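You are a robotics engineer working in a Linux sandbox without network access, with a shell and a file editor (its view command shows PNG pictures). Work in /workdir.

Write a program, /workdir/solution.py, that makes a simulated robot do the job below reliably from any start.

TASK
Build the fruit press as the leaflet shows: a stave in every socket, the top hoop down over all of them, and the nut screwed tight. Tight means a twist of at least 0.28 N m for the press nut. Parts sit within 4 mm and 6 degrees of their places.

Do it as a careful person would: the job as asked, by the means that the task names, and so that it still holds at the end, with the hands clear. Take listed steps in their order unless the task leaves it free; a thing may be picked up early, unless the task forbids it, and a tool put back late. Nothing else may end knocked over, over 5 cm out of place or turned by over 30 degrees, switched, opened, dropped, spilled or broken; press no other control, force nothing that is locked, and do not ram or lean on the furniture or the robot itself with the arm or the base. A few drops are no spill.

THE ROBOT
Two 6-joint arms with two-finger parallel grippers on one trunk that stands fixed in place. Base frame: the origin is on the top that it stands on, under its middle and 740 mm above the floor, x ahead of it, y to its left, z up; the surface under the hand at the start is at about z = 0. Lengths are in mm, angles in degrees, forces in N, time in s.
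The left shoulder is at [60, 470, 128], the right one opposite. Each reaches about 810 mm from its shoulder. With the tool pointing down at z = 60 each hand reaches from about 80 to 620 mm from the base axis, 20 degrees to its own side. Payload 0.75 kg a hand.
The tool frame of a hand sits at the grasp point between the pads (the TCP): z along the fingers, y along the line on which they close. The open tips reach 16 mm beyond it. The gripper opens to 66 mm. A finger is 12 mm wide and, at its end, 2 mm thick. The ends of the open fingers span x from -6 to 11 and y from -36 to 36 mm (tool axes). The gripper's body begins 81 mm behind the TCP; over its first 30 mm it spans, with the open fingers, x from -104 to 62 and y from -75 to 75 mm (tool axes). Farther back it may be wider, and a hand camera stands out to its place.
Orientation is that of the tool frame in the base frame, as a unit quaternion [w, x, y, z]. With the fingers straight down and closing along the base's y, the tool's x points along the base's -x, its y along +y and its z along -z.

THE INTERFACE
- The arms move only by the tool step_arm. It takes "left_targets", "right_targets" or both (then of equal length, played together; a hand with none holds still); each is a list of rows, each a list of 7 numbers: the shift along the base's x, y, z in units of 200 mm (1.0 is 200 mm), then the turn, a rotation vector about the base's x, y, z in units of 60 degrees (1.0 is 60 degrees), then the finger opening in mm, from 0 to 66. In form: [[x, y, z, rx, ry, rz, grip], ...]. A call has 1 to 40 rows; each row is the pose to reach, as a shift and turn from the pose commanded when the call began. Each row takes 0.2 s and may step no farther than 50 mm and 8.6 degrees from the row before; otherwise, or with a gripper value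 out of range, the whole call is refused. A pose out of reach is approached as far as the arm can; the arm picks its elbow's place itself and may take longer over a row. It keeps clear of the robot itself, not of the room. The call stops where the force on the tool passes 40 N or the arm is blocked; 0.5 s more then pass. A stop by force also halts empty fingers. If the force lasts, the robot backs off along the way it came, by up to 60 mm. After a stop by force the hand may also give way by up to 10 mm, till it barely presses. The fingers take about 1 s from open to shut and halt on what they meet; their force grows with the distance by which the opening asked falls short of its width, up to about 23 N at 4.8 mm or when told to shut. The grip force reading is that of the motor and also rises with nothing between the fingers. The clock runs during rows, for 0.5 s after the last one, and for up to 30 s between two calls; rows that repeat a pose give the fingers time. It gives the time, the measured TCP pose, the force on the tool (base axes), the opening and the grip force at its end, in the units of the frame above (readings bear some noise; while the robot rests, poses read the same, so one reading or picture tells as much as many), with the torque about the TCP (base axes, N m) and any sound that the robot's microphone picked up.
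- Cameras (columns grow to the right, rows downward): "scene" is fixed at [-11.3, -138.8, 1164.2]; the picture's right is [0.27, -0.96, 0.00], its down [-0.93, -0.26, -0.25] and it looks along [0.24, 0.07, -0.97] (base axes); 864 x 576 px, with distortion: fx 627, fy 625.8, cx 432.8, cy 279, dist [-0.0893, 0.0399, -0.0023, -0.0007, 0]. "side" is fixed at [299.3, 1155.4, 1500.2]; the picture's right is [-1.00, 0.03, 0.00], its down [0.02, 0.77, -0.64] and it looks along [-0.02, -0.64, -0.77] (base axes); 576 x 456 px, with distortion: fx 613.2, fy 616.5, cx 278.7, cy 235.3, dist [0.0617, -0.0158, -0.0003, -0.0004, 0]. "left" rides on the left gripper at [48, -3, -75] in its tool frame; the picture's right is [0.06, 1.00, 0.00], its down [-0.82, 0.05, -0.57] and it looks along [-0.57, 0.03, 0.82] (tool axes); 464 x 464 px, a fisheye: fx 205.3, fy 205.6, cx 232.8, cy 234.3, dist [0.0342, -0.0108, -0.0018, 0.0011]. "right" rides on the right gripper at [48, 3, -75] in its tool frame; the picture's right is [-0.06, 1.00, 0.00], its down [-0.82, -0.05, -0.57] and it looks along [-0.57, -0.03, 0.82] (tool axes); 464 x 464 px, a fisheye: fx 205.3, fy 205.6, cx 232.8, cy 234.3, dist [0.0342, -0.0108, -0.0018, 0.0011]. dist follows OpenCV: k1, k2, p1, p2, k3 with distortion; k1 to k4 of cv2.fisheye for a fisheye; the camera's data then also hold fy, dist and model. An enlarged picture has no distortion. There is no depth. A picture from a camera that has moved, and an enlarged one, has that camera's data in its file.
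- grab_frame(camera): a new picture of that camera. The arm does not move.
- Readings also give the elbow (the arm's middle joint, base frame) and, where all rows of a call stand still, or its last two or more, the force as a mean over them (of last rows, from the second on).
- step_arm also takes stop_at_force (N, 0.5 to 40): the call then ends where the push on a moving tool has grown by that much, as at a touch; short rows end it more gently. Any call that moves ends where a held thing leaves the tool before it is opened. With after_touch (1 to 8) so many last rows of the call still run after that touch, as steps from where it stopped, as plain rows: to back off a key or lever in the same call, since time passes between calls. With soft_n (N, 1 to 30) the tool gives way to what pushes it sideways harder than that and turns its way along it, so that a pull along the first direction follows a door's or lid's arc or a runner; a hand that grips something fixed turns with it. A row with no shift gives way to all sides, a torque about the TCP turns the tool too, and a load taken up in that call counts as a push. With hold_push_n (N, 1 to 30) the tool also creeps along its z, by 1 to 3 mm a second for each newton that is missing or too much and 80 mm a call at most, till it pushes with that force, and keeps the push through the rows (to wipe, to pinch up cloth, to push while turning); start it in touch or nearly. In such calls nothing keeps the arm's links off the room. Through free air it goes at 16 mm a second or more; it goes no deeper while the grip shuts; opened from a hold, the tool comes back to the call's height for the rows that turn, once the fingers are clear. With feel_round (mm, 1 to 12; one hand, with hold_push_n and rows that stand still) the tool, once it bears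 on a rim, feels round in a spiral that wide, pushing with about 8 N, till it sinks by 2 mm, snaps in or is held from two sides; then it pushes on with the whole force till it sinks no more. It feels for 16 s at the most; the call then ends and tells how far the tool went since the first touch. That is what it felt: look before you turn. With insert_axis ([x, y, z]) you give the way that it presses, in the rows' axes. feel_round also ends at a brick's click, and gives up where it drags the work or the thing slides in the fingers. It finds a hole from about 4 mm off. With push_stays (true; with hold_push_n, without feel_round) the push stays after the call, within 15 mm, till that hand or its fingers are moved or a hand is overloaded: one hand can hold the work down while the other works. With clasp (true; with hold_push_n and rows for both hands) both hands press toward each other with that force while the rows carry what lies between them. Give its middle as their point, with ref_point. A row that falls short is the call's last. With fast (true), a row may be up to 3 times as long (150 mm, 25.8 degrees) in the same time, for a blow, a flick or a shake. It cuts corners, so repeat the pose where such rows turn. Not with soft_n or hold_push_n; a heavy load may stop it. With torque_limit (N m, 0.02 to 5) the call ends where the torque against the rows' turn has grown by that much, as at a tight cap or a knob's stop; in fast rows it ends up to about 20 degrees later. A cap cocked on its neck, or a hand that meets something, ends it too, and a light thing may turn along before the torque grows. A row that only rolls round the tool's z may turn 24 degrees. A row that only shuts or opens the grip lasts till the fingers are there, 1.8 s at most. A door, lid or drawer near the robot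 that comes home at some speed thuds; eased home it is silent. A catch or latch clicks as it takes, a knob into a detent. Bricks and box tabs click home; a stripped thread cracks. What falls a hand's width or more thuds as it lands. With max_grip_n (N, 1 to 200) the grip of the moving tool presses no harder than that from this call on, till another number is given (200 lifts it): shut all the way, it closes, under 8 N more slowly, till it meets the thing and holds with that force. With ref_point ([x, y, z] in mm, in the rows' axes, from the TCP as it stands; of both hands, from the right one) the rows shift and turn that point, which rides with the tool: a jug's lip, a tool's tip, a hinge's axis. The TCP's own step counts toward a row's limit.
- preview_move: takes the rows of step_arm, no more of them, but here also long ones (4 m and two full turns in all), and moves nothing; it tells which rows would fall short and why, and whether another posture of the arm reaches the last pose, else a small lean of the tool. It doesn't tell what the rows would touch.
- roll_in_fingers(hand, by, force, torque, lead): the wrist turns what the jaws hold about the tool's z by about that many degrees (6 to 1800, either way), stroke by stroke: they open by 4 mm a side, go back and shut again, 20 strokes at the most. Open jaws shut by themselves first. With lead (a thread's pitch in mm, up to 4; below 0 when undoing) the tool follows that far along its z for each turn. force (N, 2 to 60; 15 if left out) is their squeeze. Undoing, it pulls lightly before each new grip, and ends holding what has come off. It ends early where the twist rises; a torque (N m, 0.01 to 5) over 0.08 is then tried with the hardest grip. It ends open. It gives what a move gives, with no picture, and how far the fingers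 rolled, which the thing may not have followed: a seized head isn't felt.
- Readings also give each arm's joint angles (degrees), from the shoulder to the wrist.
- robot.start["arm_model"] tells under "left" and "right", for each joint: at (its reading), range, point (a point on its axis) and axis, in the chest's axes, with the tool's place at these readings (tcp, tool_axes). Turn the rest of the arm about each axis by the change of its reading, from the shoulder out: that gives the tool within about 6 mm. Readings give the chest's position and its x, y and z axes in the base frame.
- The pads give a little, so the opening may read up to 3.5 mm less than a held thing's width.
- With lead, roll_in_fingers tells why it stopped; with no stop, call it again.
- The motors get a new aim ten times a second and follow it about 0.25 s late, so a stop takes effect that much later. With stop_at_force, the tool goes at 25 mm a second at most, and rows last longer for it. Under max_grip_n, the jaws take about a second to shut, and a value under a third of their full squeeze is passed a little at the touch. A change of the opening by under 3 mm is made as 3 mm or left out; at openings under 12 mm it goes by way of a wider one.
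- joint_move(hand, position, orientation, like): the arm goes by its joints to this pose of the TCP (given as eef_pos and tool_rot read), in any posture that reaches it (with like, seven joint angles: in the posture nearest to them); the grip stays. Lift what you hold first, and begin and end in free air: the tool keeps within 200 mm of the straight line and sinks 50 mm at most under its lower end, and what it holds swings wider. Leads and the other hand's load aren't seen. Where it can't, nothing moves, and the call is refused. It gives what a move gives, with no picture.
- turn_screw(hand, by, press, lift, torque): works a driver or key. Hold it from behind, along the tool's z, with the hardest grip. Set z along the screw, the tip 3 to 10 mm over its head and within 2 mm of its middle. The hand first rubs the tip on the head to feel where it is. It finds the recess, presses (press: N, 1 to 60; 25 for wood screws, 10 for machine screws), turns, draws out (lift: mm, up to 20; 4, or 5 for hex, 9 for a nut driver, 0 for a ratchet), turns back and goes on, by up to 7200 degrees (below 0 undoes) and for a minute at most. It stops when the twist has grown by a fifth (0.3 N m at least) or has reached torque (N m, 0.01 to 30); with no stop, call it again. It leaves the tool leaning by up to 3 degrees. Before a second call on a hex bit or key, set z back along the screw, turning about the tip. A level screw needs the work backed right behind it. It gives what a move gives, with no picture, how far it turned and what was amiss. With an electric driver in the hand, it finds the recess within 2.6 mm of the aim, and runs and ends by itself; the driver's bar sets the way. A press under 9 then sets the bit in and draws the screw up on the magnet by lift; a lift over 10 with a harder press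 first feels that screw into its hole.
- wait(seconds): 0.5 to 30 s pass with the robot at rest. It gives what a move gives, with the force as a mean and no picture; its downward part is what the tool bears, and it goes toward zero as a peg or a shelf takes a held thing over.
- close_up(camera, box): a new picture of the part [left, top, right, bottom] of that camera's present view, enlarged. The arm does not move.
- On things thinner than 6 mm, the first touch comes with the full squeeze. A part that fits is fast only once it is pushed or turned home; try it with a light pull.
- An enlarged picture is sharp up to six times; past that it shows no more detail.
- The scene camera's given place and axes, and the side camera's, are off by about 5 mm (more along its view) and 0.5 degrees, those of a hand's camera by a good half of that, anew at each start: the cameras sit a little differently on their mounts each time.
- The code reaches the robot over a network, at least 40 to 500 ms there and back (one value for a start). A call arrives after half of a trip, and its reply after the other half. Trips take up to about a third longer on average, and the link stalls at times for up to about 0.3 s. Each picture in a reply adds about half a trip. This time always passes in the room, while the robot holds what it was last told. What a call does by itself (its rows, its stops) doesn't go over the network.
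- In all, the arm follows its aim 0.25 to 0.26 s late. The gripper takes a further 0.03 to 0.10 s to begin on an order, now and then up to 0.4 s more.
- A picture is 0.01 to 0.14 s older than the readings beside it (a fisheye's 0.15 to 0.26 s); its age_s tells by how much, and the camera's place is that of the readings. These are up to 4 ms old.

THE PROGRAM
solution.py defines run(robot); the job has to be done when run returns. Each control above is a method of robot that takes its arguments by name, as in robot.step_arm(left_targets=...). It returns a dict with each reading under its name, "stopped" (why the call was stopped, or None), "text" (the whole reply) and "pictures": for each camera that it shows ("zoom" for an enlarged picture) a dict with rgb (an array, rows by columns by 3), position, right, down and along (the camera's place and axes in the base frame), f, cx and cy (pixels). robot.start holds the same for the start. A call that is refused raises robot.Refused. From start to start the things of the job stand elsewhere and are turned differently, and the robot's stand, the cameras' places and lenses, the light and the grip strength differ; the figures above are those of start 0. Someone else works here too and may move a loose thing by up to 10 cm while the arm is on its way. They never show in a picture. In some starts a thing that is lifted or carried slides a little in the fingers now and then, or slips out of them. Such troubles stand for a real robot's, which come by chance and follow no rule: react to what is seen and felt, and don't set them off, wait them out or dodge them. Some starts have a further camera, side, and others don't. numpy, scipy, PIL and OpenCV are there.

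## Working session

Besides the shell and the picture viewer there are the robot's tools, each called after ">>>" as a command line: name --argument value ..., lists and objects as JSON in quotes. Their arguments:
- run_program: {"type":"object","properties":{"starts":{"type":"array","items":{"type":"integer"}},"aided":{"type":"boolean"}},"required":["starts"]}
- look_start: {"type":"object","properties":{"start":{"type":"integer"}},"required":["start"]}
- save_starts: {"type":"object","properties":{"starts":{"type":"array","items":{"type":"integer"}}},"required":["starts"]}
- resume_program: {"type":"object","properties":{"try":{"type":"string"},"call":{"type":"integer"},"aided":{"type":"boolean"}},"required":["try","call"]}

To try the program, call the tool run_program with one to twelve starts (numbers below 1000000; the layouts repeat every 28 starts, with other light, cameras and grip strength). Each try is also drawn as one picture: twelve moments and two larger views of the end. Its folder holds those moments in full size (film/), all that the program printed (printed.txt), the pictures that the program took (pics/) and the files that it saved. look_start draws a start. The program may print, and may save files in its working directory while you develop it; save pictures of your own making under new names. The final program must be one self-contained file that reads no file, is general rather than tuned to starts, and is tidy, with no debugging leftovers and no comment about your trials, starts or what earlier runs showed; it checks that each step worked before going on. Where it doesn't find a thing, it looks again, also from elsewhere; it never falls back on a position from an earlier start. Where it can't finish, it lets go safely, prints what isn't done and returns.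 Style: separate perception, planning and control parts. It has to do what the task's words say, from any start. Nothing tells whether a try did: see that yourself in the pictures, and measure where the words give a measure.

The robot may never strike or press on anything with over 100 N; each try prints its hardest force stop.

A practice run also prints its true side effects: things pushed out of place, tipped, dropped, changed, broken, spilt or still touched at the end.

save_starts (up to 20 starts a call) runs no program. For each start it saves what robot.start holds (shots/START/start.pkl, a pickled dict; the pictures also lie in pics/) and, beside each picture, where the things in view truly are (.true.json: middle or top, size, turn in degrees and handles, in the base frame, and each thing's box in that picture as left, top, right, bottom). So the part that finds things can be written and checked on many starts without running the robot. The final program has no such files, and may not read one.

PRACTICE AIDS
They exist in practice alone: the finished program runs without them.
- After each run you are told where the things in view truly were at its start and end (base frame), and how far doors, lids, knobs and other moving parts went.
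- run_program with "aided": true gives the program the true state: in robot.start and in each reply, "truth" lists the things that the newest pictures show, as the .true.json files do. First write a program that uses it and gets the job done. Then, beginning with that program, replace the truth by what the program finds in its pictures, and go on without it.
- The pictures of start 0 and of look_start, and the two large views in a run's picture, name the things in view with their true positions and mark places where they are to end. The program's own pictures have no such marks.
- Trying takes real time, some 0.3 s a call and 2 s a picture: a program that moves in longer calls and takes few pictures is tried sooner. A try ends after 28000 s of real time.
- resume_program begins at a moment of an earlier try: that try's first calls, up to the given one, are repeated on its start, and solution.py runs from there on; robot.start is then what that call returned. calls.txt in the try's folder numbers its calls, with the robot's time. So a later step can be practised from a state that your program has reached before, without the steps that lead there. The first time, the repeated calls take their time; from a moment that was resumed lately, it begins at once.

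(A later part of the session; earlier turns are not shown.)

```bash
cd /workdir; cat src/30* src/40* src/42*
```

```text
# =============================================================================
# Kinematics
# =============================================================================

UPPER_ARM = np.array([60.0, 0.0, 300.0])
FOREARM = 300.0
WRIST_TO_TCP = 199.7
JOINT_LOW = np.array([-175.0, -104.0, 2.0, -175.0, -105.0, -175.0])
JOINT_HIGH = np.array([175.0, 70.0, 178.0, 175.0, 126.0, 175.0])
FINGERS_DOWN = np.diag([-1.0, 1.0, -1.0])


def loads(q):
    """How hard the arm's weight pulls on each joint, as a share of the most."""
    upper, fore = np.sin(np.radians([q[1] + 11.3, q[1] + q[2]]))
    hand = (about_y(q[1] + q[2]) @ about_z(q[3]) @ about_y(q[4]))[:, 2]
    return np.array([0, 0.55 * upper + 0.4 * fore + 0.12 * hand[0], fore + 0.3 * hand[0], -fore * hand[1], hand[0], 0])


class Linkage:
    """The nominal arm.  Joints: waist, shoulder, elbow, forearm roll, wrist pitch, tool roll."""

    def __init__(self, shoulder):
        self.shoulder = np.asarray(shoulder, float)

    def frames(self, q):
        """Elbow, wrist and tool pose."""
        R = about_z(q[0]) @ about_y(q[1])
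        elbow = self.shoulder + R @ UPPER_ARM
        R = R @ about_y(q[2])
        wrist = elbow + R[:, 2] * FOREARM
        R = R @ about_z(q[3]) @ about_y(q[4]) @ about_z(q[5])
        return elbow, wrist, pose(wrist + R[:, 2] * WRIST_TO_TCP, R)

    def tool(self, q):
        return self.frames(q)[2]

    def joints(self, T):
        """The elbow-up, wrist-down posture for a tool pose; None beyond its reach."""
        wrist = T[:3, 3] - T[:3, 2] * WRIST_TO_TCP - self.shoulder
        upper, kink = norm(UPPER_ARM), np.arctan2(UPPER_ARM[0], UPPER_ARM[2])
        cosine = (wrist @ wrist - upper ** 2 - FOREARM ** 2) / (2 * upper * FOREARM)
        if abs(cosine) > 1:
            return None
        bend = np.arccos(cosine)
        lean = (np.arctan2(norm(wrist[:2]), wrist[2])
                - np.arctan2(FOREARM * np.sin(bend), upper + FOREARM * np.cos(bend)))
        arm = [heading(wrist), np.degrees(lean - kink), np.degrees(bend + kink)]
        M = (about_z(arm[0]) @ about_y(arm[1] + arm[2])).T @ T[:3, :3]
        return np.array(arm + [heading(M[:, 2]), np.degrees(np.arccos(np.clip(M[2, 2], -1, 1))),
                               heading([-M[2, 0], M[2, 1]])])

    def room(self, q):
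        """How many degrees a posture stays from the joints' ends, a straight elbow or wrist, and the forearm."""
        if q is None:
            return -1.0
        forearm = (about_y(q[4]) @ about_z(q[5]))[2] * -1
        block_to_forearm = np.degrees(np.arccos(forearm @ unit((-1, 0, 1))))
        return min((q - JOINT_LOW).min(), (JOINT_HIGH - q).min(), q[2] - 28, q[4] - 12, 110 - abs(q[3]), block_to_forearm - 25)

    def jacobian(self, q, point=None):
        """Step of the tool (turn, then shift of the point) for a degree of each joint."""
        T = self.tool(q)
        point = T[:3, 3] if point is None else point
        return np.stack([step_between(T, self.tool(q + d * 0.01), point) * 100 for d in np.eye(6)], 1)

    def rows_between(self, start, goal):
        """Evenly spaced postures up to the goal, near enough to each other to be rows."""
        for count in itertools.count(1):
            postures = np.linspace(start, goal, count + 1)
            tools = [self.tool(q) for q in postures]
            steps = np.array([step_between(A, B, A[:3, 3]) for A, B in zip(tools, tools[1:])])
            rolls_only = np.abs(goal - start)[:5].max() < 1e-6
            if norm(steps[:, :3]).max() < (23 if rolls_only else 8.4) and norm(steps[:, 3:]).max() < 48:
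                return postures[1:]


class Calibration:
    """Where the tool and its camera truly are for given joint readings.

    The unknowns are the joints' offsets, their sag under the arm's weight, the
    camera's seat on the gripper and the shoulder's place in the room.  They are
    fitted to what the camera has seen of the press.  What is left over at the
    latest sighting is kept as a local correction.
    """

    SPREAD = np.r_[[2.0] * 6, [0.7] * 4, [0.4] * 3, [0.4] * 3, [0.5] * 3, [10.0, 10.0, 3.0]]
    USUAL = np.r_[[0.0] * 6, 0.0, 1.0, 0.0, 0.0, [0.0] * 12]
    SCATTER = np.diag([0.12] * 3 + [0.4] * 3) ** 2

    def __init__(self, linkage, mount):
        self.linkage, self.seat = linkage, mount
        self.values = self.USUAL.copy()
        self.sightings = []
        self.local = np.eye(4)

    def mount(self, values=None):
        values = self.values if values is None else values
        return nudged(self.seat, values[10:16], np.array([0, 0, 16]))

    def stand(self, values):
        return nudged(np.eye(4), values[16:], self.linkage.shoulder)

    @staticmethod
    def bend(q, values):
        return values[:6] + np.r_[0, values[6:10], 0] * loads(q)

    def modelled(self, q, values):
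        return self.stand(values) @ self.linkage.tool(q + self.bend(q, values))

    def tool(self, q):
        return self.local @ self.modelled(q, self.values)

    def joints(self, T):
        """The readings at which the tool is truly at T; None beyond its reach."""
        bent = self.linkage.joints(inverse(self.local @ self.stand(self.values)) @ T)
        return None if bent is None else bent - self.bend(bent - self.bend(bent, self.values), self.values)

    def add_sighting(self, q, camera, information, pivot):
        """The camera's pose was measured, with this information on a step about the pivot."""
        covariance = np.linalg.inv(information + 1e-4 * np.eye(6)) + self.SCATTER
        self.sightings.append((q, camera, np.linalg.cholesky(np.linalg.inv(covariance)).T, pivot))
        self.sightings = self.sightings[:6] + self.sightings[6:][-14:]

        def misfit(values):
            mount = self.mount(values)
            errors = [root @ step_between(seen, self.modelled(q, values) @ mount, pivot)
                      for q, seen, root, pivot in self.sightings]
            return np.concatenate([(values - self.USUAL) / self.SPREAD] + [e / (1 + e @ e / 30) ** 0.25 for e in errors])

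        self.values = least_squares(misfit, self.values, x_scale=self.SPREAD, max_nfev=8).x
        self.local = camera @ inverse(self.modelled(q, self.values) @ self.mount())
# =============================================================================
# Perception: pictures and the fit of a shape to their edges
# =============================================================================

class View:
    """A picture with its lens and the pose of its camera (x right, y down, z ahead)."""

    def __init__(self, picture):
        u, _, vt = np.linalg.svd(np.stack([picture["right"], picture["down"], picture["along"]], 1))
        self.camera = pose(picture["position"], u @ vt)
        self.image = np.asarray(picture["rgb"], np.float32)
        self.size = np.array(self.image.shape[1::-1])
        self.focal = np.array([picture["f"], picture.get("fy", picture["f"])])
        self.centre = np.array([picture["cx"], picture["cy"]])
        self.lens, self.distortion = picture.get("model"), picture.get("dist")
        self.screens, self.fields = [], {}

    @property
    def eye(self):
        return self.camera[:3, 3]

    def table(self):
        return table_colour(self)

    def pixels(self, points):
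        local = (np.asarray(points, float) - self.eye) @ self.camera[:3, :3]
        if self.lens == "fisheye":
            off = norm(local[..., :2]) + 1e-9
            angle = np.arctan2(off, local[..., 2]).clip(0, 1.7)
            bent = angle * np.polyval(np.r_[self.distortion[::-1], 1.0], angle ** 2)
            flat = local[..., :2] * (bent / off)[..., None]
        else:
            flat = local[..., :2] / np.maximum(local[..., 2:], 1e-3)
            if self.lens == "radial":
                k1, k2, p1, p2, k3 = self.distortion
                x, y = flat[..., 0], flat[..., 1]
                r2 = np.minimum(x * x + y * y, 2.0)
                gain = 1 + r2 * (k1 + r2 * (k2 + r2 * k3))
                flat = np.stack([x * gain + 2 * p1 * x * y + p2 * (r2 + 2 * x * x),
                                 y * gain + 2 * p2 * x * y + p1 * (r2 + 2 * y * y)], -1)
        return flat * self.focal + self.centre

    def rays(self, pixels):
        """Directions of pixels in the camera's frame, for a lens without distortion."""
        flat = (np.asarray(pixels, float) - self.centre) / self.focal
        return unit(np.concatenate([flat, np.ones_like(flat[..., :1])], -1))

    def shows(self, pixels, margin=3):
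        inside = (pixels > margin).all(-1) & (pixels < self.size - 1 - margin).all(-1)
        if self.lens == "fisheye":
            inside &= norm(pixels - self.centre) < self.size[0] / 2 - 4 - margin
        return inside

    def sample(self, pixels, image=None):
        flat = np.asarray(pixels, np.float32).clip(-1e4, 1e4)
        count = flat.size // 2
        grid = np.resize(flat, (count // 512 + 1, 512, 2))
        values = cv2.remap(self.image if image is None else image, grid, None, cv2.INTER_LINEAR, borderMode=cv2.BORDER_REPLICATE)
        return values.reshape(-1, *values.shape[2:])[:count].reshape(flat.shape[:-1] + values.shape[2:])

    def hidden(self, points, others=(), grow=1.5):
        """Which points lie behind the gripper or behind other (shape, pose) pairs."""
        hidden = np.zeros(len(points), bool)
        for shape, T in [*self.screens, *others]:
            back = inverse(T)
            hidden |= shape.hides(carry(back, points), carry(back, self.eye), grow)
        return hidden

    def box_round(self, points):
        """The box of the picture's own shape that holds the points."""
        pixels = self.pixels(points)
        low, high = np.maximum(pixels.min(0) - 8, 0), np.minimum(pixels.max(0) + 8, self.size)
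        half = self.size / 2 * np.clip(((high - low) / self.size).max(), 1 / 6, 0.8)
        middle = np.clip((low + high) / 2, half, self.size - half)
        return [int(v) for v in np.r_[middle - half, middle + half]]

    def scale_at(self, point):
        """Pixels to the mm."""
        across = unit(np.cross(point - self.eye, self.camera[:3, 1]))
        return float(norm(self.pixels(point + across) - self.pixels(point)))


def visible_edges(view, shape, T, others=()):
    """The shape's edge samples that show in the view, with their pixels and normals there."""
    eye = carry(inverse(T), view.eye)
    edges = shape.edges_from(eye)
    edges = edges[~shape.hides(edges[:, 0], eye, -0.25)]
    points = carry(T, edges[:, 0])
    pixels = view.pixels(points)
    along = view.pixels(carry(T, edges[:, 0] + 0.1 * edges[:, 1])) - pixels
    normals = unit(along[:, ::-1] * [1, -1])
    darker = view.pixels(carry(T, edges[:, 0] + 0.1 * edges[:, 2])) - pixels
    normals[(darker * normals).sum(1) < 0] *= -1
    keep = view.shows(pixels) & ~view.hidden(points, others)
    return edges[keep], pixels[keep], normals[keep]


def contrast(change, brightness):
    """How strongly a change of colour shows; hue counts more than shade."""
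    shade = change.mean(-1, keepdims=True)
    return np.sqrt(shade[..., 0] ** 2 + 1.5 * ((change - shade) ** 2).sum(-1)) / (brightness + 25)


def edge_peaks(view, pixels, normals, signed, reach):
    """Places and strengths of the edges that are met along the normals."""
    offsets = np.arange(-reach - 1, reach + 1.01, 0.5)
    line = pixels[:, None] + normals[:, None] * offsets[None, :, None]
    aside = (normals[:, ::-1] * [1, -1])[:, None]
    profile = sum(view.sample(line + k * aside) for k in (-1, 0, 1)) / 3
    change = 2 * np.gradient(profile, axis=1)
    brightness = profile.mean((1, 2))[:, None]
    strength = np.where(signed[:, None], -change[..., 0] / (brightness + 25), contrast(change, brightness))
    before, here, after = strength[:, :-2], strength[:, 1:-1], strength[:, 2:]
    peak = (here >= before) & (here > after) & (here > 0.02)
    places = offsets[1:-1] + 0.25 * (before - after) / np.minimum(before - 2 * here + after, -1e-9)
    return np.where(peak, places, 0), np.where(peak, np.minimum(here, 0.4), 0)


class Fit:
    """A shape's pose, the share of its edges that agree, and the information on a step about the pivot."""

    def __init__(self, T, support=0.0, count=0, information=np.zeros((6, 6))):
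        self.pose, self.support, self.count, self.information = T, support, count, information


def fit_shape(view, shape, start, spread, reach, others=(), pivot=None, expected=None):
    """Moves the shape until its edges lie on those of the picture.

    spread gives the likely step (three turns, three shifts) from the expected
    pose, reach how many pixels off the start may be.
    """
    expected = start if expected is None else expected
    pivot = expected[:3, 3] if pivot is None else pivot
    prior = np.diag(1 / np.square(spread))
    step = step_between(expected, start, pivot)
    reaches = [reach]
    while reaches[-1] > 2.5:
        reaches.append(max(2.0, 0.5 * reaches[-1]))
    for reach in reaches + [2.0]:
        edges, pixels, normals = visible_edges(view, shape, nudged(expected, step, pivot), others)
        if len(edges) < 12:
            return Fit(start)
        places, strengths = edge_peaks(view, pixels, normals, edges[:, 2].any(1), np.ceil(reach))

        def offsets(trial):
            return ((view.pixels(carry(nudged(expected, trial, pivot), edges[:, 0])) - pixels) * normals).sum(1)

        slopes = np.stack([offsets(step + d * 0.01) * 100 for d in np.eye(6)], 1)
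        change, rows = np.zeros(6), np.arange(len(edges))
        for width in reach * np.array([0.8, 0.6, 0.45, 0.35]):
            misses = places - (slopes @ change)[:, None]
            best = (np.sqrt(strengths) * np.exp(-0.5 * (misses / (1.4 * width)) ** 2)).argmax(1)
            miss, strength = misses[rows, best], strengths[rows, best]
            weights = np.minimum(strength / 0.08, 1) / (1 + (miss / width) ** 2) ** 2 / max(1.0, width / 2) ** 2
            information = slopes.T @ (slopes * weights[:, None])
            change += np.linalg.solve(information + prior, slopes.T @ (weights * miss) - prior @ (step + change))
        step = step + change
    agree = (np.abs(miss) < 1.0) & (strength > 0.025)
    return Fit(nudged(expected, step, pivot), agree.mean(), int(agree.sum()), information)
# =============================================================================
# Perception: finding things
# =============================================================================

BINS = 8
SEEN, SURE = 0.5, 0.75


def edge_fields(image):
    """For each of a few directions of an edge's normal, how near each pixel is to such an edge."""
    image = cv2.GaussianBlur(image, (0, 0), 0.6)
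    dx, dy = cv2.Sobel(image, -1, 1, 0) / 8, cv2.Sobel(image, -1, 0, 1) / 8
    brightness = cv2.blur(image.mean(2), (7, 7))
    ways = [(float(np.cos(a)), float(np.sin(a))) for a in np.arange(BINS) * np.pi / BINS]
    strengths = [contrast(dx * x + dy * y, brightness) for x, y in ways]
    strongest = np.max(strengths, axis=0)
    fields = []
    for (x, y), strength in zip(np.round(ways).astype(int), strengths):
        across = np.zeros((3, 3), np.uint8)
        across[1, 1] = across[1 + y, 1 + x] = across[1 - y, 1 - x] = 1
        crest = (strength >= cv2.dilate(strength, across)) & (strength > 0.94 * strongest)
        marks = (np.clip((strength - 0.012) / 0.06, 0, 1) * crest).astype(np.float32)
        fields.append(cv2.GaussianBlur(cv2.dilate(marks, np.ones((3, 3))), (0, 0), 0.9))
    return np.array(fields)


def direction_bins(normals):
    return np.round(np.arctan2(normals[..., 1], normals[..., 0]) / np.pi * BINS).astype(int) % BINS


def agreement(view, shrink, points, normals):
    """Mean nearness to an edge of the shrunk picture, for each row of points."""
    level = max(0, round(2 * np.log2(shrink)))
    size = np.round(view.size / 2 ** (level / 2)).astype(int)
    if level not in view.fields:
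        view.fields[level] = edge_fields(cv2.resize(view.image, size, interpolation=cv2.INTER_AREA))
    pixels = view.pixels(points)
    x, y = np.moveaxis(((pixels + 0.5) * size / view.size).astype(int).clip(0, size - 1), -1, 0)
    return np.where(view.shows(pixels, 0), view.fields[level][direction_bins(normals), y, x], 0.25).mean(-1)


def thinned(array, count):
    return array[np.linspace(0, len(array) - 1, min(count, len(array))).astype(int)]


def home_in(view, shape, start, spread, others=(), pivot=None):
    """The pose within about twice the spread (three turns, three shifts) whose edges agree best."""
    rng = np.random.default_rng(0)
    pivot = start[:3, 3] if pivot is None else pivot
    edges, _, normals = visible_edges(view, shape, start, others)
    if len(edges) < 12:
        return start, 0.0
    points, normals = carry(start, thinned(edges[:, 0], 160)) - pivot, thinned(normals, 160)
    middle = points.mean(0) + pivot
    lever = np.radians(norm(points).mean())
    spread, scale = np.asarray(spread, float), view.scale_at(middle)
    steps = np.r_[np.zeros((1, 6)), rng.normal(size=(2500, 6)) * spread]
    blur = max(spread[3:].max() / 3, 1.5 / scale)
    while True:
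        for _ in range(2):
            turns = Rotation.from_rotvec(steps[:, :3], degrees=True).as_matrix()
            moved = points @ turns.transpose(0, 2, 1) + (pivot + steps[:, 3:])[:, None]
            scores = agreement(view, blur * scale / 1.5, moved, normals)
            order = np.argsort(0.004 * ((steps / spread) ** 2).sum(1) - scores)[:40]
            best, score = steps[order[0]], scores[order[0]]
            jitter = rng.normal(size=(40, 16, 6)) * np.minimum(spread / 2, 0.5 * blur / np.r_[[lever] * 3, 1, 1, 1])
            jitter[:, :, 3:] += rng.normal(size=(40, 16, 1)) * np.minimum(spread[3:] / 2, 1.5 * blur) * unit(middle - view.eye)
            jitter[:, 0] = 0
            steps = (steps[order][:, None] + jitter).reshape(-1, 6)
        if blur * scale < 3.2:
            return nudged(start, best, pivot), score
        blur /= 2


def measure(view, shape, start, spread, others=(), pivot=None):
    """Finds the shape near the start pose and fits it closely."""
    near, _ = home_in(view, shape, start, spread, others, pivot)
    return fit_shape(view, shape, near, spread, 4, others, pivot, expected=start)


def table_grid(x_range, y_range, step):
    x, y = np.meshgrid(np.arange(*x_range, step), np.arange(*y_range, step))
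    return np.stack([x, y, 0.0 * x], -1)


def table_colour(view):
    """The usual colour of the table top in this picture."""
    pixels = view.pixels(table_grid((0, 600), (-600, 600), 12))
    colours = view.sample(pixels[view.shows(pixels)])
    warmth = np.log((colours[:, 0] + 6) / (colours[:, 2] + 6))
    colours = colours[warmth <= np.median(warmth)]
    return np.median(colours[colours.sum(1) >= np.percentile(colours.sum(1), 30)], axis=0)


def likeness(colours, table, ranges):
    """From 0 to 1: how well colours fall into ranges of warmth, greenness and lightness."""
    red, green, blue = np.moveaxis(np.log((colours + 6) / (table + 6)), -1, 0)
    features = red - blue, green - (red + blue) / 2, (red + green + blue) / 3
    outside = sum((np.maximum(np.maximum(low - value, value - high), 0) / slack) ** 2
                  for value, (low, high), slack in zip(features, ranges, (0.12, 0.04, 0.2)))
    return np.exp(-0.5 * outside)


def colour_match(view, kind, T):
    points = carry(T, kind.faces)
    pixels = view.pixels(points)
    seen = view.shows(pixels) & ~view.hidden(points)
    return float(np.where(seen, likeness(view.sample(pixels), view.table, kind.colour), 0.3).mean())


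def sweep(view, kind, area):
    """Likely poses of a thing that stands on the table within the area's x and y ranges, the likeliest first.

    The picture is laid flat at the heights of the thing's upper edges and faces,
    where trying every place is a matter of shifting it.
    """
    edges = kind.shape.edges[np.abs(kind.shape.edges[:, 1, 2]) < 0.1]
    for eye in circle(400, 1000, 4):
        edges = edges[~kind.shape.hides(edges[:, 0], eye, -0.25)]
    edges = thinned(edges, 80)
    size = norm(edges[:, 0, :2]).max()
    step = float(np.clip(size / 25, 2.0, 8))
    rim = int(size / step) + 2
    grid = table_grid(*[(low - rim * step, high + rim * step) for low, high in area], step)
    rows, columns = np.array(grid.shape[:2]) - 2 * rim
    smooth = cv2.GaussianBlur(view.image, (0, 0), 0.35 * step * view.scale_at(grid.mean((0, 1))))

    @functools.cache
    def laid(level):
        pixels = view.pixels(grid + UP * 10 * level)
        return view.sample(pixels, smooth), view.shows(pixels)

    @functools.cache
    def fields(level):
        return np.where(laid(level)[1], edge_fields(laid(level)[0]), np.float32(0.25))

    @functools.cache
    def colour(level):
        return np.where(laid(level)[1], likeness(laid(level)[0], view.table, kind.colour), 0.3).astype(np.float32)

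    def gathered(points, layer):
        total = np.zeros((rows, columns), np.float32)
        for i, (x, y, level) in enumerate(np.round(points / (step, step, 10)).astype(int)):
            total += layer(i, level)[rim + y:rim + y + rows, rim + x:rim + x + columns]
        return total / len(points)

    best, yaws = np.zeros((2, rows, columns), np.float32)
    for yaw in np.arange(0, kind.period or 1, np.degrees(2.5 * step / size)):
        R = about_z(yaw)
        bins = direction_bins(np.cross(edges[:, 1] @ R.T, UP))
        scores = (gathered(edges[:, 0] @ R.T, lambda i, level: fields(level)[bins[i]])
                  * np.sqrt(gathered(kind.faces @ R.T, lambda i, level: colour(level))))
        yaws[scores > best] = yaw
        best = np.maximum(best, scores)
    while best.max() > 0.12:
        row, column = np.unravel_index(best.argmax(), best.shape)
        yield upright(*grid[rim + row, rim + column], yaws[row, column])
        cv2.circle(best, (int(column), int(row)), rim // 2, 0, -1)


def candidates(view, kind, area, possible=lambda T: True):
    """Possible poses at which the picture may show such a thing on the table, the surest first."""
    poses = itertools.islice(filter(possible, itertools.islice(sweep(view, kind, area), 40)), 5)
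    fits = [measure(view, kind.shape, T, (0.4, 0.4, 3, 3, 3, 3)) for T in poses]
    scores = [fit.support * np.sqrt(colour_match(view, kind, fit.pose)) for fit in fits]
    return [fits[i].pose for i in np.argsort(scores)[::-1] if scores[i] > 0.15]


def fit_press(view, start, spread, yaws):
    """Fits the press by its round rims first, and then by its sockets and feet at the best of these yaws."""
    def worth(T):
        edges, _, normals = visible_edges(view, PRESS.shape, T)
        return agreement(view, 1.5, carry(T, edges[:, 0]), normals) + 0.05 * colour_match(view, FEET, T)

    pivot = carry(start, (0, 0, 60))
    T = measure(view, RIMS, start, (*spread[:2], 0.01, *spread[3:]), pivot=pivot).pose
    T = max((T @ upright(0, 0, 0, yaw) for yaw in yaws), key=worth)
    return measure(view, PRESS.shape, T, (0.7, 0.7, 1, 1.5, 1.5, 3), pivot=pivot)


def confirm(view, enlarge, kind, start, lean=0.6, others=()):
    """The pose near the start at which an enlarged picture shows the thing, or None."""
    close = enlarge(carry(start, kind.shape.frame(10)))
    close.table = view.table
    if kind is PRESS:
        fit = fit_press(close, start, kind.spread(lean, 2, 2, 6), np.arange(-90, 90, 1.5))
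    else:
        fit = measure(close, kind.shape, start, kind.spread(lean, 2, 2 + lean / 2, 6), others)
    return fit.pose if fit.support > 0.55 and fit.count > 40 and colour_match(close, kind, fit.pose) > 0.15 else None
```

```bash
cd /workdir; cat src/50* src/52*
```

```text
# =============================================================================
# Planning: free ways for an arm
# =============================================================================

def skin(solid, spacing):
    """Points spread over a solid's surface."""
    if isinstance(solid, Tube):
        levels = np.linspace(solid.bottom, solid.top, int((solid.top - solid.bottom) / spacing) + 2)
        return np.concatenate([circle(radius, z, int(6.3 * radius / spacing) + 6)
                               for radius in (solid.inner, solid.outer) if radius for z in levels])
    points = []
    for triangle in solid.corners[ConvexHull(solid.corners).simplices]:
        n = int(norm(triangle - np.roll(triangle, 1, 0)).max() / spacing) + 1
        points.append(np.array([(i, j, n - i - j) for i in range(n + 1) for j in range(n + 1 - i)]) / n @ triangle)
    points = np.concatenate(points)
    return points[np.unique(np.round(points / (0.6 * spacing)), axis=0, return_index=True)[1]]


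HAND_BODY = Shape(box((-21, 21), (-77, 77), (-99, -74)), box((-34, 36), (-26, 26), (-135, -85)),
                  box((-22, 22), (-26, 26), (-215, -135)), box((25, 67), (-11, 11), (-92, -69)),
                  Hull([(x, y, z) for y in (-23, 23) for x, z in ((-53, -114), (-98, -92), (-109, -115), (-65, -137), (-34, -125))]))
PAD = np.array([3.4, 0.0, 11.0])
BODY_SKIN = np.concatenate([skin(solid, 11) for solid in HAND_BODY.solids])
FINGER_SKIN = np.concatenate([skin(solid, 4.5) for solid in finger_shape(1).solids])


def hand_skin(opening):
    return np.r_[FINGER_SKIN + np.outer(np.sign(FINGER_SKIN[:, 1]), (0, (opening - 1) / 2, 0)), BODY_SKIN]


@functools.cache
def part_skin(kind):
    return np.concatenate([skin(solid, 8) for solid in kind.shape.solids])


@functools.cache
def footprint(kind):
    """The room on the table that a thing keeps from others."""
    points = part_skin(kind)[:, :2]
    if kind is PRESS:
        points = circle(101, 0, 24)[:, :2]
    return Shape(Hull([(*point, z) for point in points[ConvexHull(points).vertices] for z in (-300, 300)]))


def limb(a, b, radius):
    """A rod from a to b, as a (shape, pose) pair."""
    z = unit(b - a)
    x = unit(np.cross(z, (0.31, 0.9, 0.3)))
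    return Shape(Tube(0, radius, -0.6 * radius, norm(b - a) + 0.6 * radius)), pose(a, np.stack([x, np.cross(z, x), z], 1))


def arm_solids(linkage, q):
    elbow, wrist, tool = linkage.frames(q)
    return [limb(linkage.shoulder, elbow, 55), limb(elbow, wrist, 50), (HAND_BODY, tool), (finger_shape(66), tool)]


def fixtures(shoulders):
    """The table, the camera mast and the feet of the arms."""
    mast = Shape(Tube(0, 49, 0, 55), Hull([(x - 0.2 * z, y, z) for x in (-30, 30) for y in (-27, 27) for z in (0, 700)]))
    foot = Shape(Tube(0, 110, 0, 20), Tube(0, 70, 0, 140), box((-210, 0), (-55, 55), (0, 75)))
    return [(mast, np.eye(4))] + [(foot, upright(*shoulder[:2])) for shoulder in shoulders]


def clearance(points, obstacles):
    """How far the points stay from the (shape, pose) pairs, up to 40 mm.  They may come right down to the table."""
    least = min(40.0, points[:, 2].min() + 8)
    for shape, T in obstacles:
        middle, radius = shape.bounds
        near = points[norm(points - carry(T, middle)) < radius + max(least, 0)]
        if len(near):
            least = min(least, shape.gap(carry(inverse(T), near)).min())
    return least


def leaning(arm, T, pivot, least=0):
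    """The posture for the tool pose, with the hand leant back about the pivot as far as the reach asks."""
    axis = unit(np.cross(T[:3, 3] - arm.linkage.shoulder, UP))
    for lean in range(least, 70, 2):
        q = arm.calibration.joints(nudged(T, np.r_[axis * lean, 0, 0, 0], pivot))
        if arm.linkage.room(q) > (4 if lean else 1):
            return q, lean
    raise Setback("a pose is out of reach")


def column(arm, q, height, point):
    """Postures from q on that lift a point of the tool straight up, slowly at first, as far as the arm can."""
    T = arm.calibration.tool(q)
    postures, risen, lean = [q], 0.0, 0
    while risen < height:
        risen = min(height, risen + np.clip(0.5 * risen, 5, 25))
        try:
            q, lean = leaning(arm, shifted(T, UP * risen), carry(T, point) + UP * risen, lean)
        except Setback:
            break
        postures.append(q)
    return postures


def swing(arm, start, goal):
    """Postures between two others, with all joints speeding up and slowing down together."""
    count = int(1.3 * len(arm.linkage.rows_between(start, goal))) + 2
    speeds = np.minimum(np.minimum(np.arange(count), np.arange(count)[::-1]) + 0.7, 2.5)
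    return list(start + np.outer(np.cumsum(speeds) / speeds.sum(), goal - start))


def route(arm, goal, points, point, obstacles):
    """The lowest free way to a posture: up, across and down.

    The points, in the tool's frame, cover the hand and what it holds.
    """
    def room(postures):
        return min(clearance(carry(arm.calibration.tool(q), points), obstacles) for q in postures)

    ends = arm.q, goal
    lowest = [carry(arm.calibration.tool(q), points)[:, 2].min() for q in ends]
    snug = min(3.0, room(ends) - 1.5)
    ways = []
    for level in (65, 105, 140, 175, 215, 250, 290):
        up, down = [column(arm, q, level - low, point) for q, low in zip(ends, lowest)]
        across = swing(arm, up[-1], down[-1])
        ways.append((min(room(across) - 20, room(up + down) - snug), room(across), up[1:] + across + down[-2::-1]))
        if ways[-1][0] > 0:
            return ways[-1][2]
    _, gap, way = max(ways, key=lambda way: min(way[1], 25) + way[0])
    if gap < 3:
        raise Setback("there is no free way")
    return way


def overlook(arm, point, tilt=0, roll=0, side=0):
    """The posture in which the fingers point at a place from 200 mm higher up."""
    R = (about_z(heading(point - arm.linkage.shoulder)) @ turn((side, 0, 0)) @ about_y(-tilt) @ about_z(roll)
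         @ FINGERS_DOWN)
    return leaning(arm, pose(point + R[:, 2] * 200 / R[2, 2], R), point)[0]


def spanner(arm, nut, height, roll=0.0):
    """The posture with the fingers' ends astride the nut's axis, at a height over its underside, and its lean."""
    point = nut[:3, 3] + UP * height
    R = about_z(heading(point - arm.linkage.shoulder)) @ FINGERS_DOWN
    q, lean = leaning(arm, pose(point - R @ (0, 0, 6), R), point)
    return np.r_[q[:5], roll], lean
# =============================================================================
# Planning: what stands where, and which arm takes it how
# =============================================================================

RELAY_COST = 10.0


class Grasp:
    """A way to hold a part, width thick there, with the opening to come with.

    The pads meet at the point and close along the direction across.  With a
    positive tilt the hand leans back to its camera's side.
    """

    def __init__(self, point, width, gape, across, tilt):
        R = about_z(across - 90) @ about_y(-tilt) @ FINGERS_DOWN
        self.tool = pose(np.asarray(point, float) - R @ PAD, R)
        self.width, self.gape, self.release = width, gape, width + 8
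        self.cost = abs(tilt - 5) / (12 if tilt >= 0 else 8)


def grasps(point, width, gape, sides, tilts):
    return [Grasp(point, width, gape, across, tilt) for across in sides for tilt in tilts]


GRASPS = {
    STRAINER: grasps((0, 0, 10.5), 28, 56, [90], (0, 10, 20, 30)),
    LOWER_HOOP: grasps((67, 0, 12), 3.2, 28, [0, 180], (0, 10, 20, 30, 40)),
    STAVE: grasps((0, 0, STAVE_LENGTH - 11), 10, 26, [0], (-50, -20, -10, 0, 10, 20, 30, 40, 50))
    + grasps((0, 0, STAVE_LENGTH - 7), 28, 44, [90], (20, 35))
    + grasps((2, 0, STAVE_LENGTH - 11), 28, 46, [90], (-60, -50))
    + grasps((-2, 0, STAVE_LENGTH - 11), 28, 46, [90], (50, 60)),
    TOP_HOOP: grasps((58.4, 0, 10), 20, 46, [0, 180], (0, 10, 20, 30, 40)),
    PLATE: grasps((0, 0, 20), 42, 66, [90], (0, 10, 20, 30)),
    BLOCK: grasps((0, 0, 31), 40, 66, [90], (-20, -10, 0, 10, 20, 30, 40)),
    WASHER: grasps((0, 0, 6.5), 38, 62, [90], (0, 10, 20, 30)),
    NUT: grasps((0, 0, 13), 32, 60, [90], (-10, 0, 10, 20, 30)),
}


class Thing:
    """A thing with its pose, if that is known, and the seat that it is at, if any."""

    def __init__(self, kind, seat=None):
        self.kind, self.seat, self.pose = kind, seat, None
        self.fitted = False
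        self.last_place = np.zeros(3)
        self.dropped = False

    def lose(self):
        self.last_place = self.last_place if self.pose is None else self.pose[:3, 3]
        self.pose, self.seat = None, None


class Seat:
    """A place for a part on the press or a rack, or else on the table.  From the height entry on, its way down is guided."""

    def __init__(self, kind, base, offset, entry=0.0):
        self.kind, self.base, self.offset = kind, base, offset
        self.depth = entry - offset[2, 3]
        self.on_spindle = entry == SPINDLE_TOP
        self.period = 0 if kind is NUT or not base else kind.period

    @property
    def pose(self):
        return self.base.pose @ self.offset if self.base else self.offset

    def misfit(self, T):
        """How far a pose is off this seat: above 1 it does not sit properly."""
        off = inverse(self.pose) @ T
        yaw = wrap(yaw_of(off), self.period) if self.period else 0
        side = norm(carry(off, self.kind.shape.bounds[0])[:2])
        return max(side / 4, abs(off[2, 3]) / 4.5, lean_of(off) / (4.5 if self.kind is STAVE else 3), abs(yaw) / 3.5)

    def holds(self, T):
        """Whether a part at this pose has passed the entry."""
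        off = inverse(self.pose) @ T
        return norm(off[:2, 3]) < 5 and off[2, 3] < max(self.depth - 5, 2.5)


def leaflet_steps(press):
    """The seats, step by step."""
    def seat(kind, z, entry=SPINDLE_TOP, yaw=0.0, radius=0.0):
        return Seat(kind, press, upright(0, 0, z, yaw) @ upright(radius, 0), entry)

    staves = [seat(STAVE, FLOOR, SOCKET_TOP + 2, 36 * k, STAVE_CIRCLE) for k in range(-2, 8)]
    return [[seat(STRAINER, FLOOR)], [seat(LOWER_HOOP, 62, COLLAR_TOP + 1)], staves[:5], staves[5:],
            [seat(TOP_HOOP, 134.5, FLOOR + STAVE_LENGTH)], [seat(PLATE, 55)], [seat(BLOCK, 80, yaw=90)], [seat(BLOCK, 119)],
            [seat(WASHER, 158)], [seat(NUT, THREAD_START)]]


class World:
    """What is known of the things on the table."""

    def __init__(self, arms):
        self.arms = arms
        self.fixed = fixtures([arm.linkage.shoulder for arm in arms])
        self.things = [Thing(kind) for kind in STOCK]
        self.press = self.things[0]
        self.steps = leaflet_steps(self.press)
        self.seats = [seat for step in self.steps for seat in step]
        self.mishaps = collections.Counter()

    def place(self, thing, T):
        """Notes where a thing stands.  A rack that is newly found brings its staves."""
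        thing.pose = T
        if thing.kind is RACK:
            thing.kind = EMPTY_RACK
            for x in RACK_SLOTS:
                self.seats.append(Seat(STAVE, thing, upright(x, 0, RACK_FLOOR), RACK_TOP))
                self.things.append(Thing(STAVE, self.seats[-1]))
        for other in self.things:
            if other.seat and other.seat.base is thing:
                other.pose = other.seat.pose

    def known(self, *without):
        return [thing for thing in self.things if thing.pose is not None and thing not in without]

    def standing(self, *without):
        return [(thing.kind.shape, thing.pose) for thing in self.known(*without)]

    def obstacles(self, *without):
        return self.fixed + self.standing(*without)

    def has_room(self, kind, T):
        """Whether a thing could stand there beside those that are known."""
        taken = [(footprint(thing.kind), thing.pose) for thing in self.known()]
        return clearance(carry(T, np.r_[thinned(part_skin(kind), 200), [UP]]), self.fixed + taken) > -8

    def occupant(self, seat):
        return next((thing for thing in self.things if thing.seat is seat), None)

    def filled(self, seat):
        return any(thing.seat is seat and thing.fitted for thing in self.things)

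    def vacant(self, kind):
        return [seat for seat in self.seats if seat.kind is kind and not self.occupant(seat)]


class Stance:
    """One way to have a part in the hand at some place: its pose, turned as suits the arm, and how far short the hand stops."""

    def __init__(self, cost=np.inf, T=None, drop=0.0):
        self.cost, self.pose, self.drop = cost, T, drop


def strain(arm, T):
    """How awkward a tool pose is for the arm."""
    q = arm.calibration.joints(T) if T[2, 2] < -0.3 else None
    room = arm.linkage.room(q)
    return np.inf if room < 3 else 20 / room + (q[3] / 50) ** 2 + (q[5] / 100) ** 2


def best_stance(arm, poses, G, rise, opening, obstacles, drops=(0,)):
    """The easiest stance with the tool at G in a part at one of the poses, from which it can go straight up by rise."""
    strains = [strain(arm, T @ G) for T in poses]
    strains = [max(low, strain(arm, shifted(T @ G, UP * rise))) if low < np.inf else low for low, T in zip(strains, poses)]
    points, best = hand_skin(opening), Stance()
    for i in np.argsort(strains):
        for drop in drops:
            if strains[i] + drop / 25 >= best.cost:
                break
            gap = clearance(carry(shifted(poses[i] @ G, UP * drop), points), obstacles)
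            cost = strains[i] + drop / 25 + max(0, 7 - gap) ** 2 / 8
            if gap > 1.5 and cost < best.cost:
                best = Stance(cost, poses[i], drop)
    return best


def turned(T, period):
    return [T @ upright(0, 0, 0, yaw) for yaw in np.arange(0, 360, period or 15)]


def takings(world, thing, T):
    """For each arm and grasp, the stance in which to take a part from the pose T."""
    obstacles, poses = world.obstacles(thing), turned(T, thing.kind.period)
    if thing.kind is STAVE:
        poses += [U @ pose(UP * STAVE_LENGTH, about_y(180)) for U in poses]
    return {(arm, grasp): best_stance(arm, poses, grasp.tool, 35, grasp.gape, obstacles)
            for arm in world.arms for grasp in GRASPS[thing.kind]}


def leaving(arm, seat, G, opening, obstacles):
    """The stance in which to leave a part at a seat.  Along a guide it may slide the last of the way by itself."""
    drops = np.arange(0, max(min(seat.depth - 9, 75), 5) + 1, 6 if seat.depth > 30 else 2.5) if seat.base else (0,)
    return best_stance(arm, turned(seat.pose, seat.period), G, max(35, seat.depth + 10), opening, obstacles, drops)


def leavings(world, seat, *without):
    """For each arm and grasp, the stance in which to leave a part at a seat."""
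    obstacles = world.obstacles(world.occupant(seat), *without)
    return {(arm, grasp): leaving(arm, seat, grasp.tool, grasp.release, obstacles)
            for arm in world.arms for grasp in GRASPS[seat.kind]}


class Move:
    """The cheapest way to carry a thing to a seat with one arm and one grasp."""

    def __init__(self, world, thing, seat, takes, leaves):
        costs = {way: way[1].cost + takes[way].cost + leaves[way].cost + 2 * world.mishaps[way] for way in takes}
        self.arm, self.grasp = way = min(costs, key=costs.get)
        self.thing, self.seat, self.cost, self.take, self.leave = thing, seat, costs[way], takes[way], leaves[way]


def spare_seats(world, thing, worth):
    """Free places where a part can be set down to be taken anew; on the table, those of the greatest worth."""
    if thing.kind is STAVE:
        return world.vacant(STAVE)
    return table_seats(world, thing, worth)


def table_seats(world, thing, worth):
    spots = table_grid((110, 600), (-480, 481), 30).reshape(-1, 3)
    radius, obstacles = thing.kind.shape.bounds[1], world.obstacles(thing)
    probe = np.r_[circle(radius, 12, 24), circle(radius / 2, 12)]
    free = (spot for spot in sorted(spots, key=worth, reverse=True) if clearance(spot + probe, obstacles) > 19.9)
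    return [Seat(thing.kind, None, pose(spot)) for spot in itertools.islice(free, 0, 12, 2)]


def relay(world, thing, seat, takes, leaves):
    """The first of the cheapest two moves that bring a thing to a seat by way of another place, and their cost."""
    shoulders = [min(stances, key=lambda way: stances[way].cost)[0].linkage.shoulder for stances in (takes, leaves)]
    options = [(None, np.inf)]
    for station in spare_seats(world, thing, lambda spot: -sum(abs(norm((spot - s)[:2]) - 380) ** 3 for s in shoulders)):
        first = Move(world, thing, station, takes, leavings(world, station, thing))
        if station is not seat and first.cost < np.inf:
            second = Move(world, thing, seat, takings(world, thing, first.leave.pose), leaves)
            options.append((first, first.cost + second.cost + RELAY_COST / 2))
    return min(options, key=lambda option: option[1])


def loose_takings(world, seats):
    """The takings of the parts that could fill these seats; one that sits badly in one of them comes alone."""
    loose = [thing for thing in world.known() if thing.kind is seats[0].kind and not thing.fitted]
    if not loose:
        raise Setback(f"no {seats[0].kind.name} is to be seen")
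    return {thing: takings(world, thing, thing.pose) for thing in [t for t in loose if t.seat in seats] or loose}


def direct_move(world, seat, takes, leaves):
    return min((Move(world, thing, seat, takes[thing], leaves) for thing in takes), key=lambda move: move.cost)


def hardest(world, seats):
    """The seat to fill next: the hardest, while there is most choice of parts and of places to hand them over."""
    if len(seats) == 1:
        return seats[0]
    takes = loose_takings(world, seats)
    return max(seats, key=lambda seat: direct_move(world, seat, takes, leavings(world, seat)).cost)


def next_move(world, seat):
    """The move that brings a part to the seat, or else the first of two."""
    takes, leaves = loose_takings(world, [seat]), leavings(world, seat)
    move = direct_move(world, seat, takes, leaves)
    options = [(move, move.cost)]
    if move.cost > RELAY_COST:
        thing = min(takes, key=lambda thing: min(stance.cost + way[1].cost for way, stance in takes[thing].items()))
        options.append(relay(world, thing, seat, takes[thing], leaves))
    move, cost = min(options, key=lambda option: option[1])
    if cost == np.inf:
        raise Setback(f"no arm can bring the {seat.kind.name} to its place")
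    return move
```

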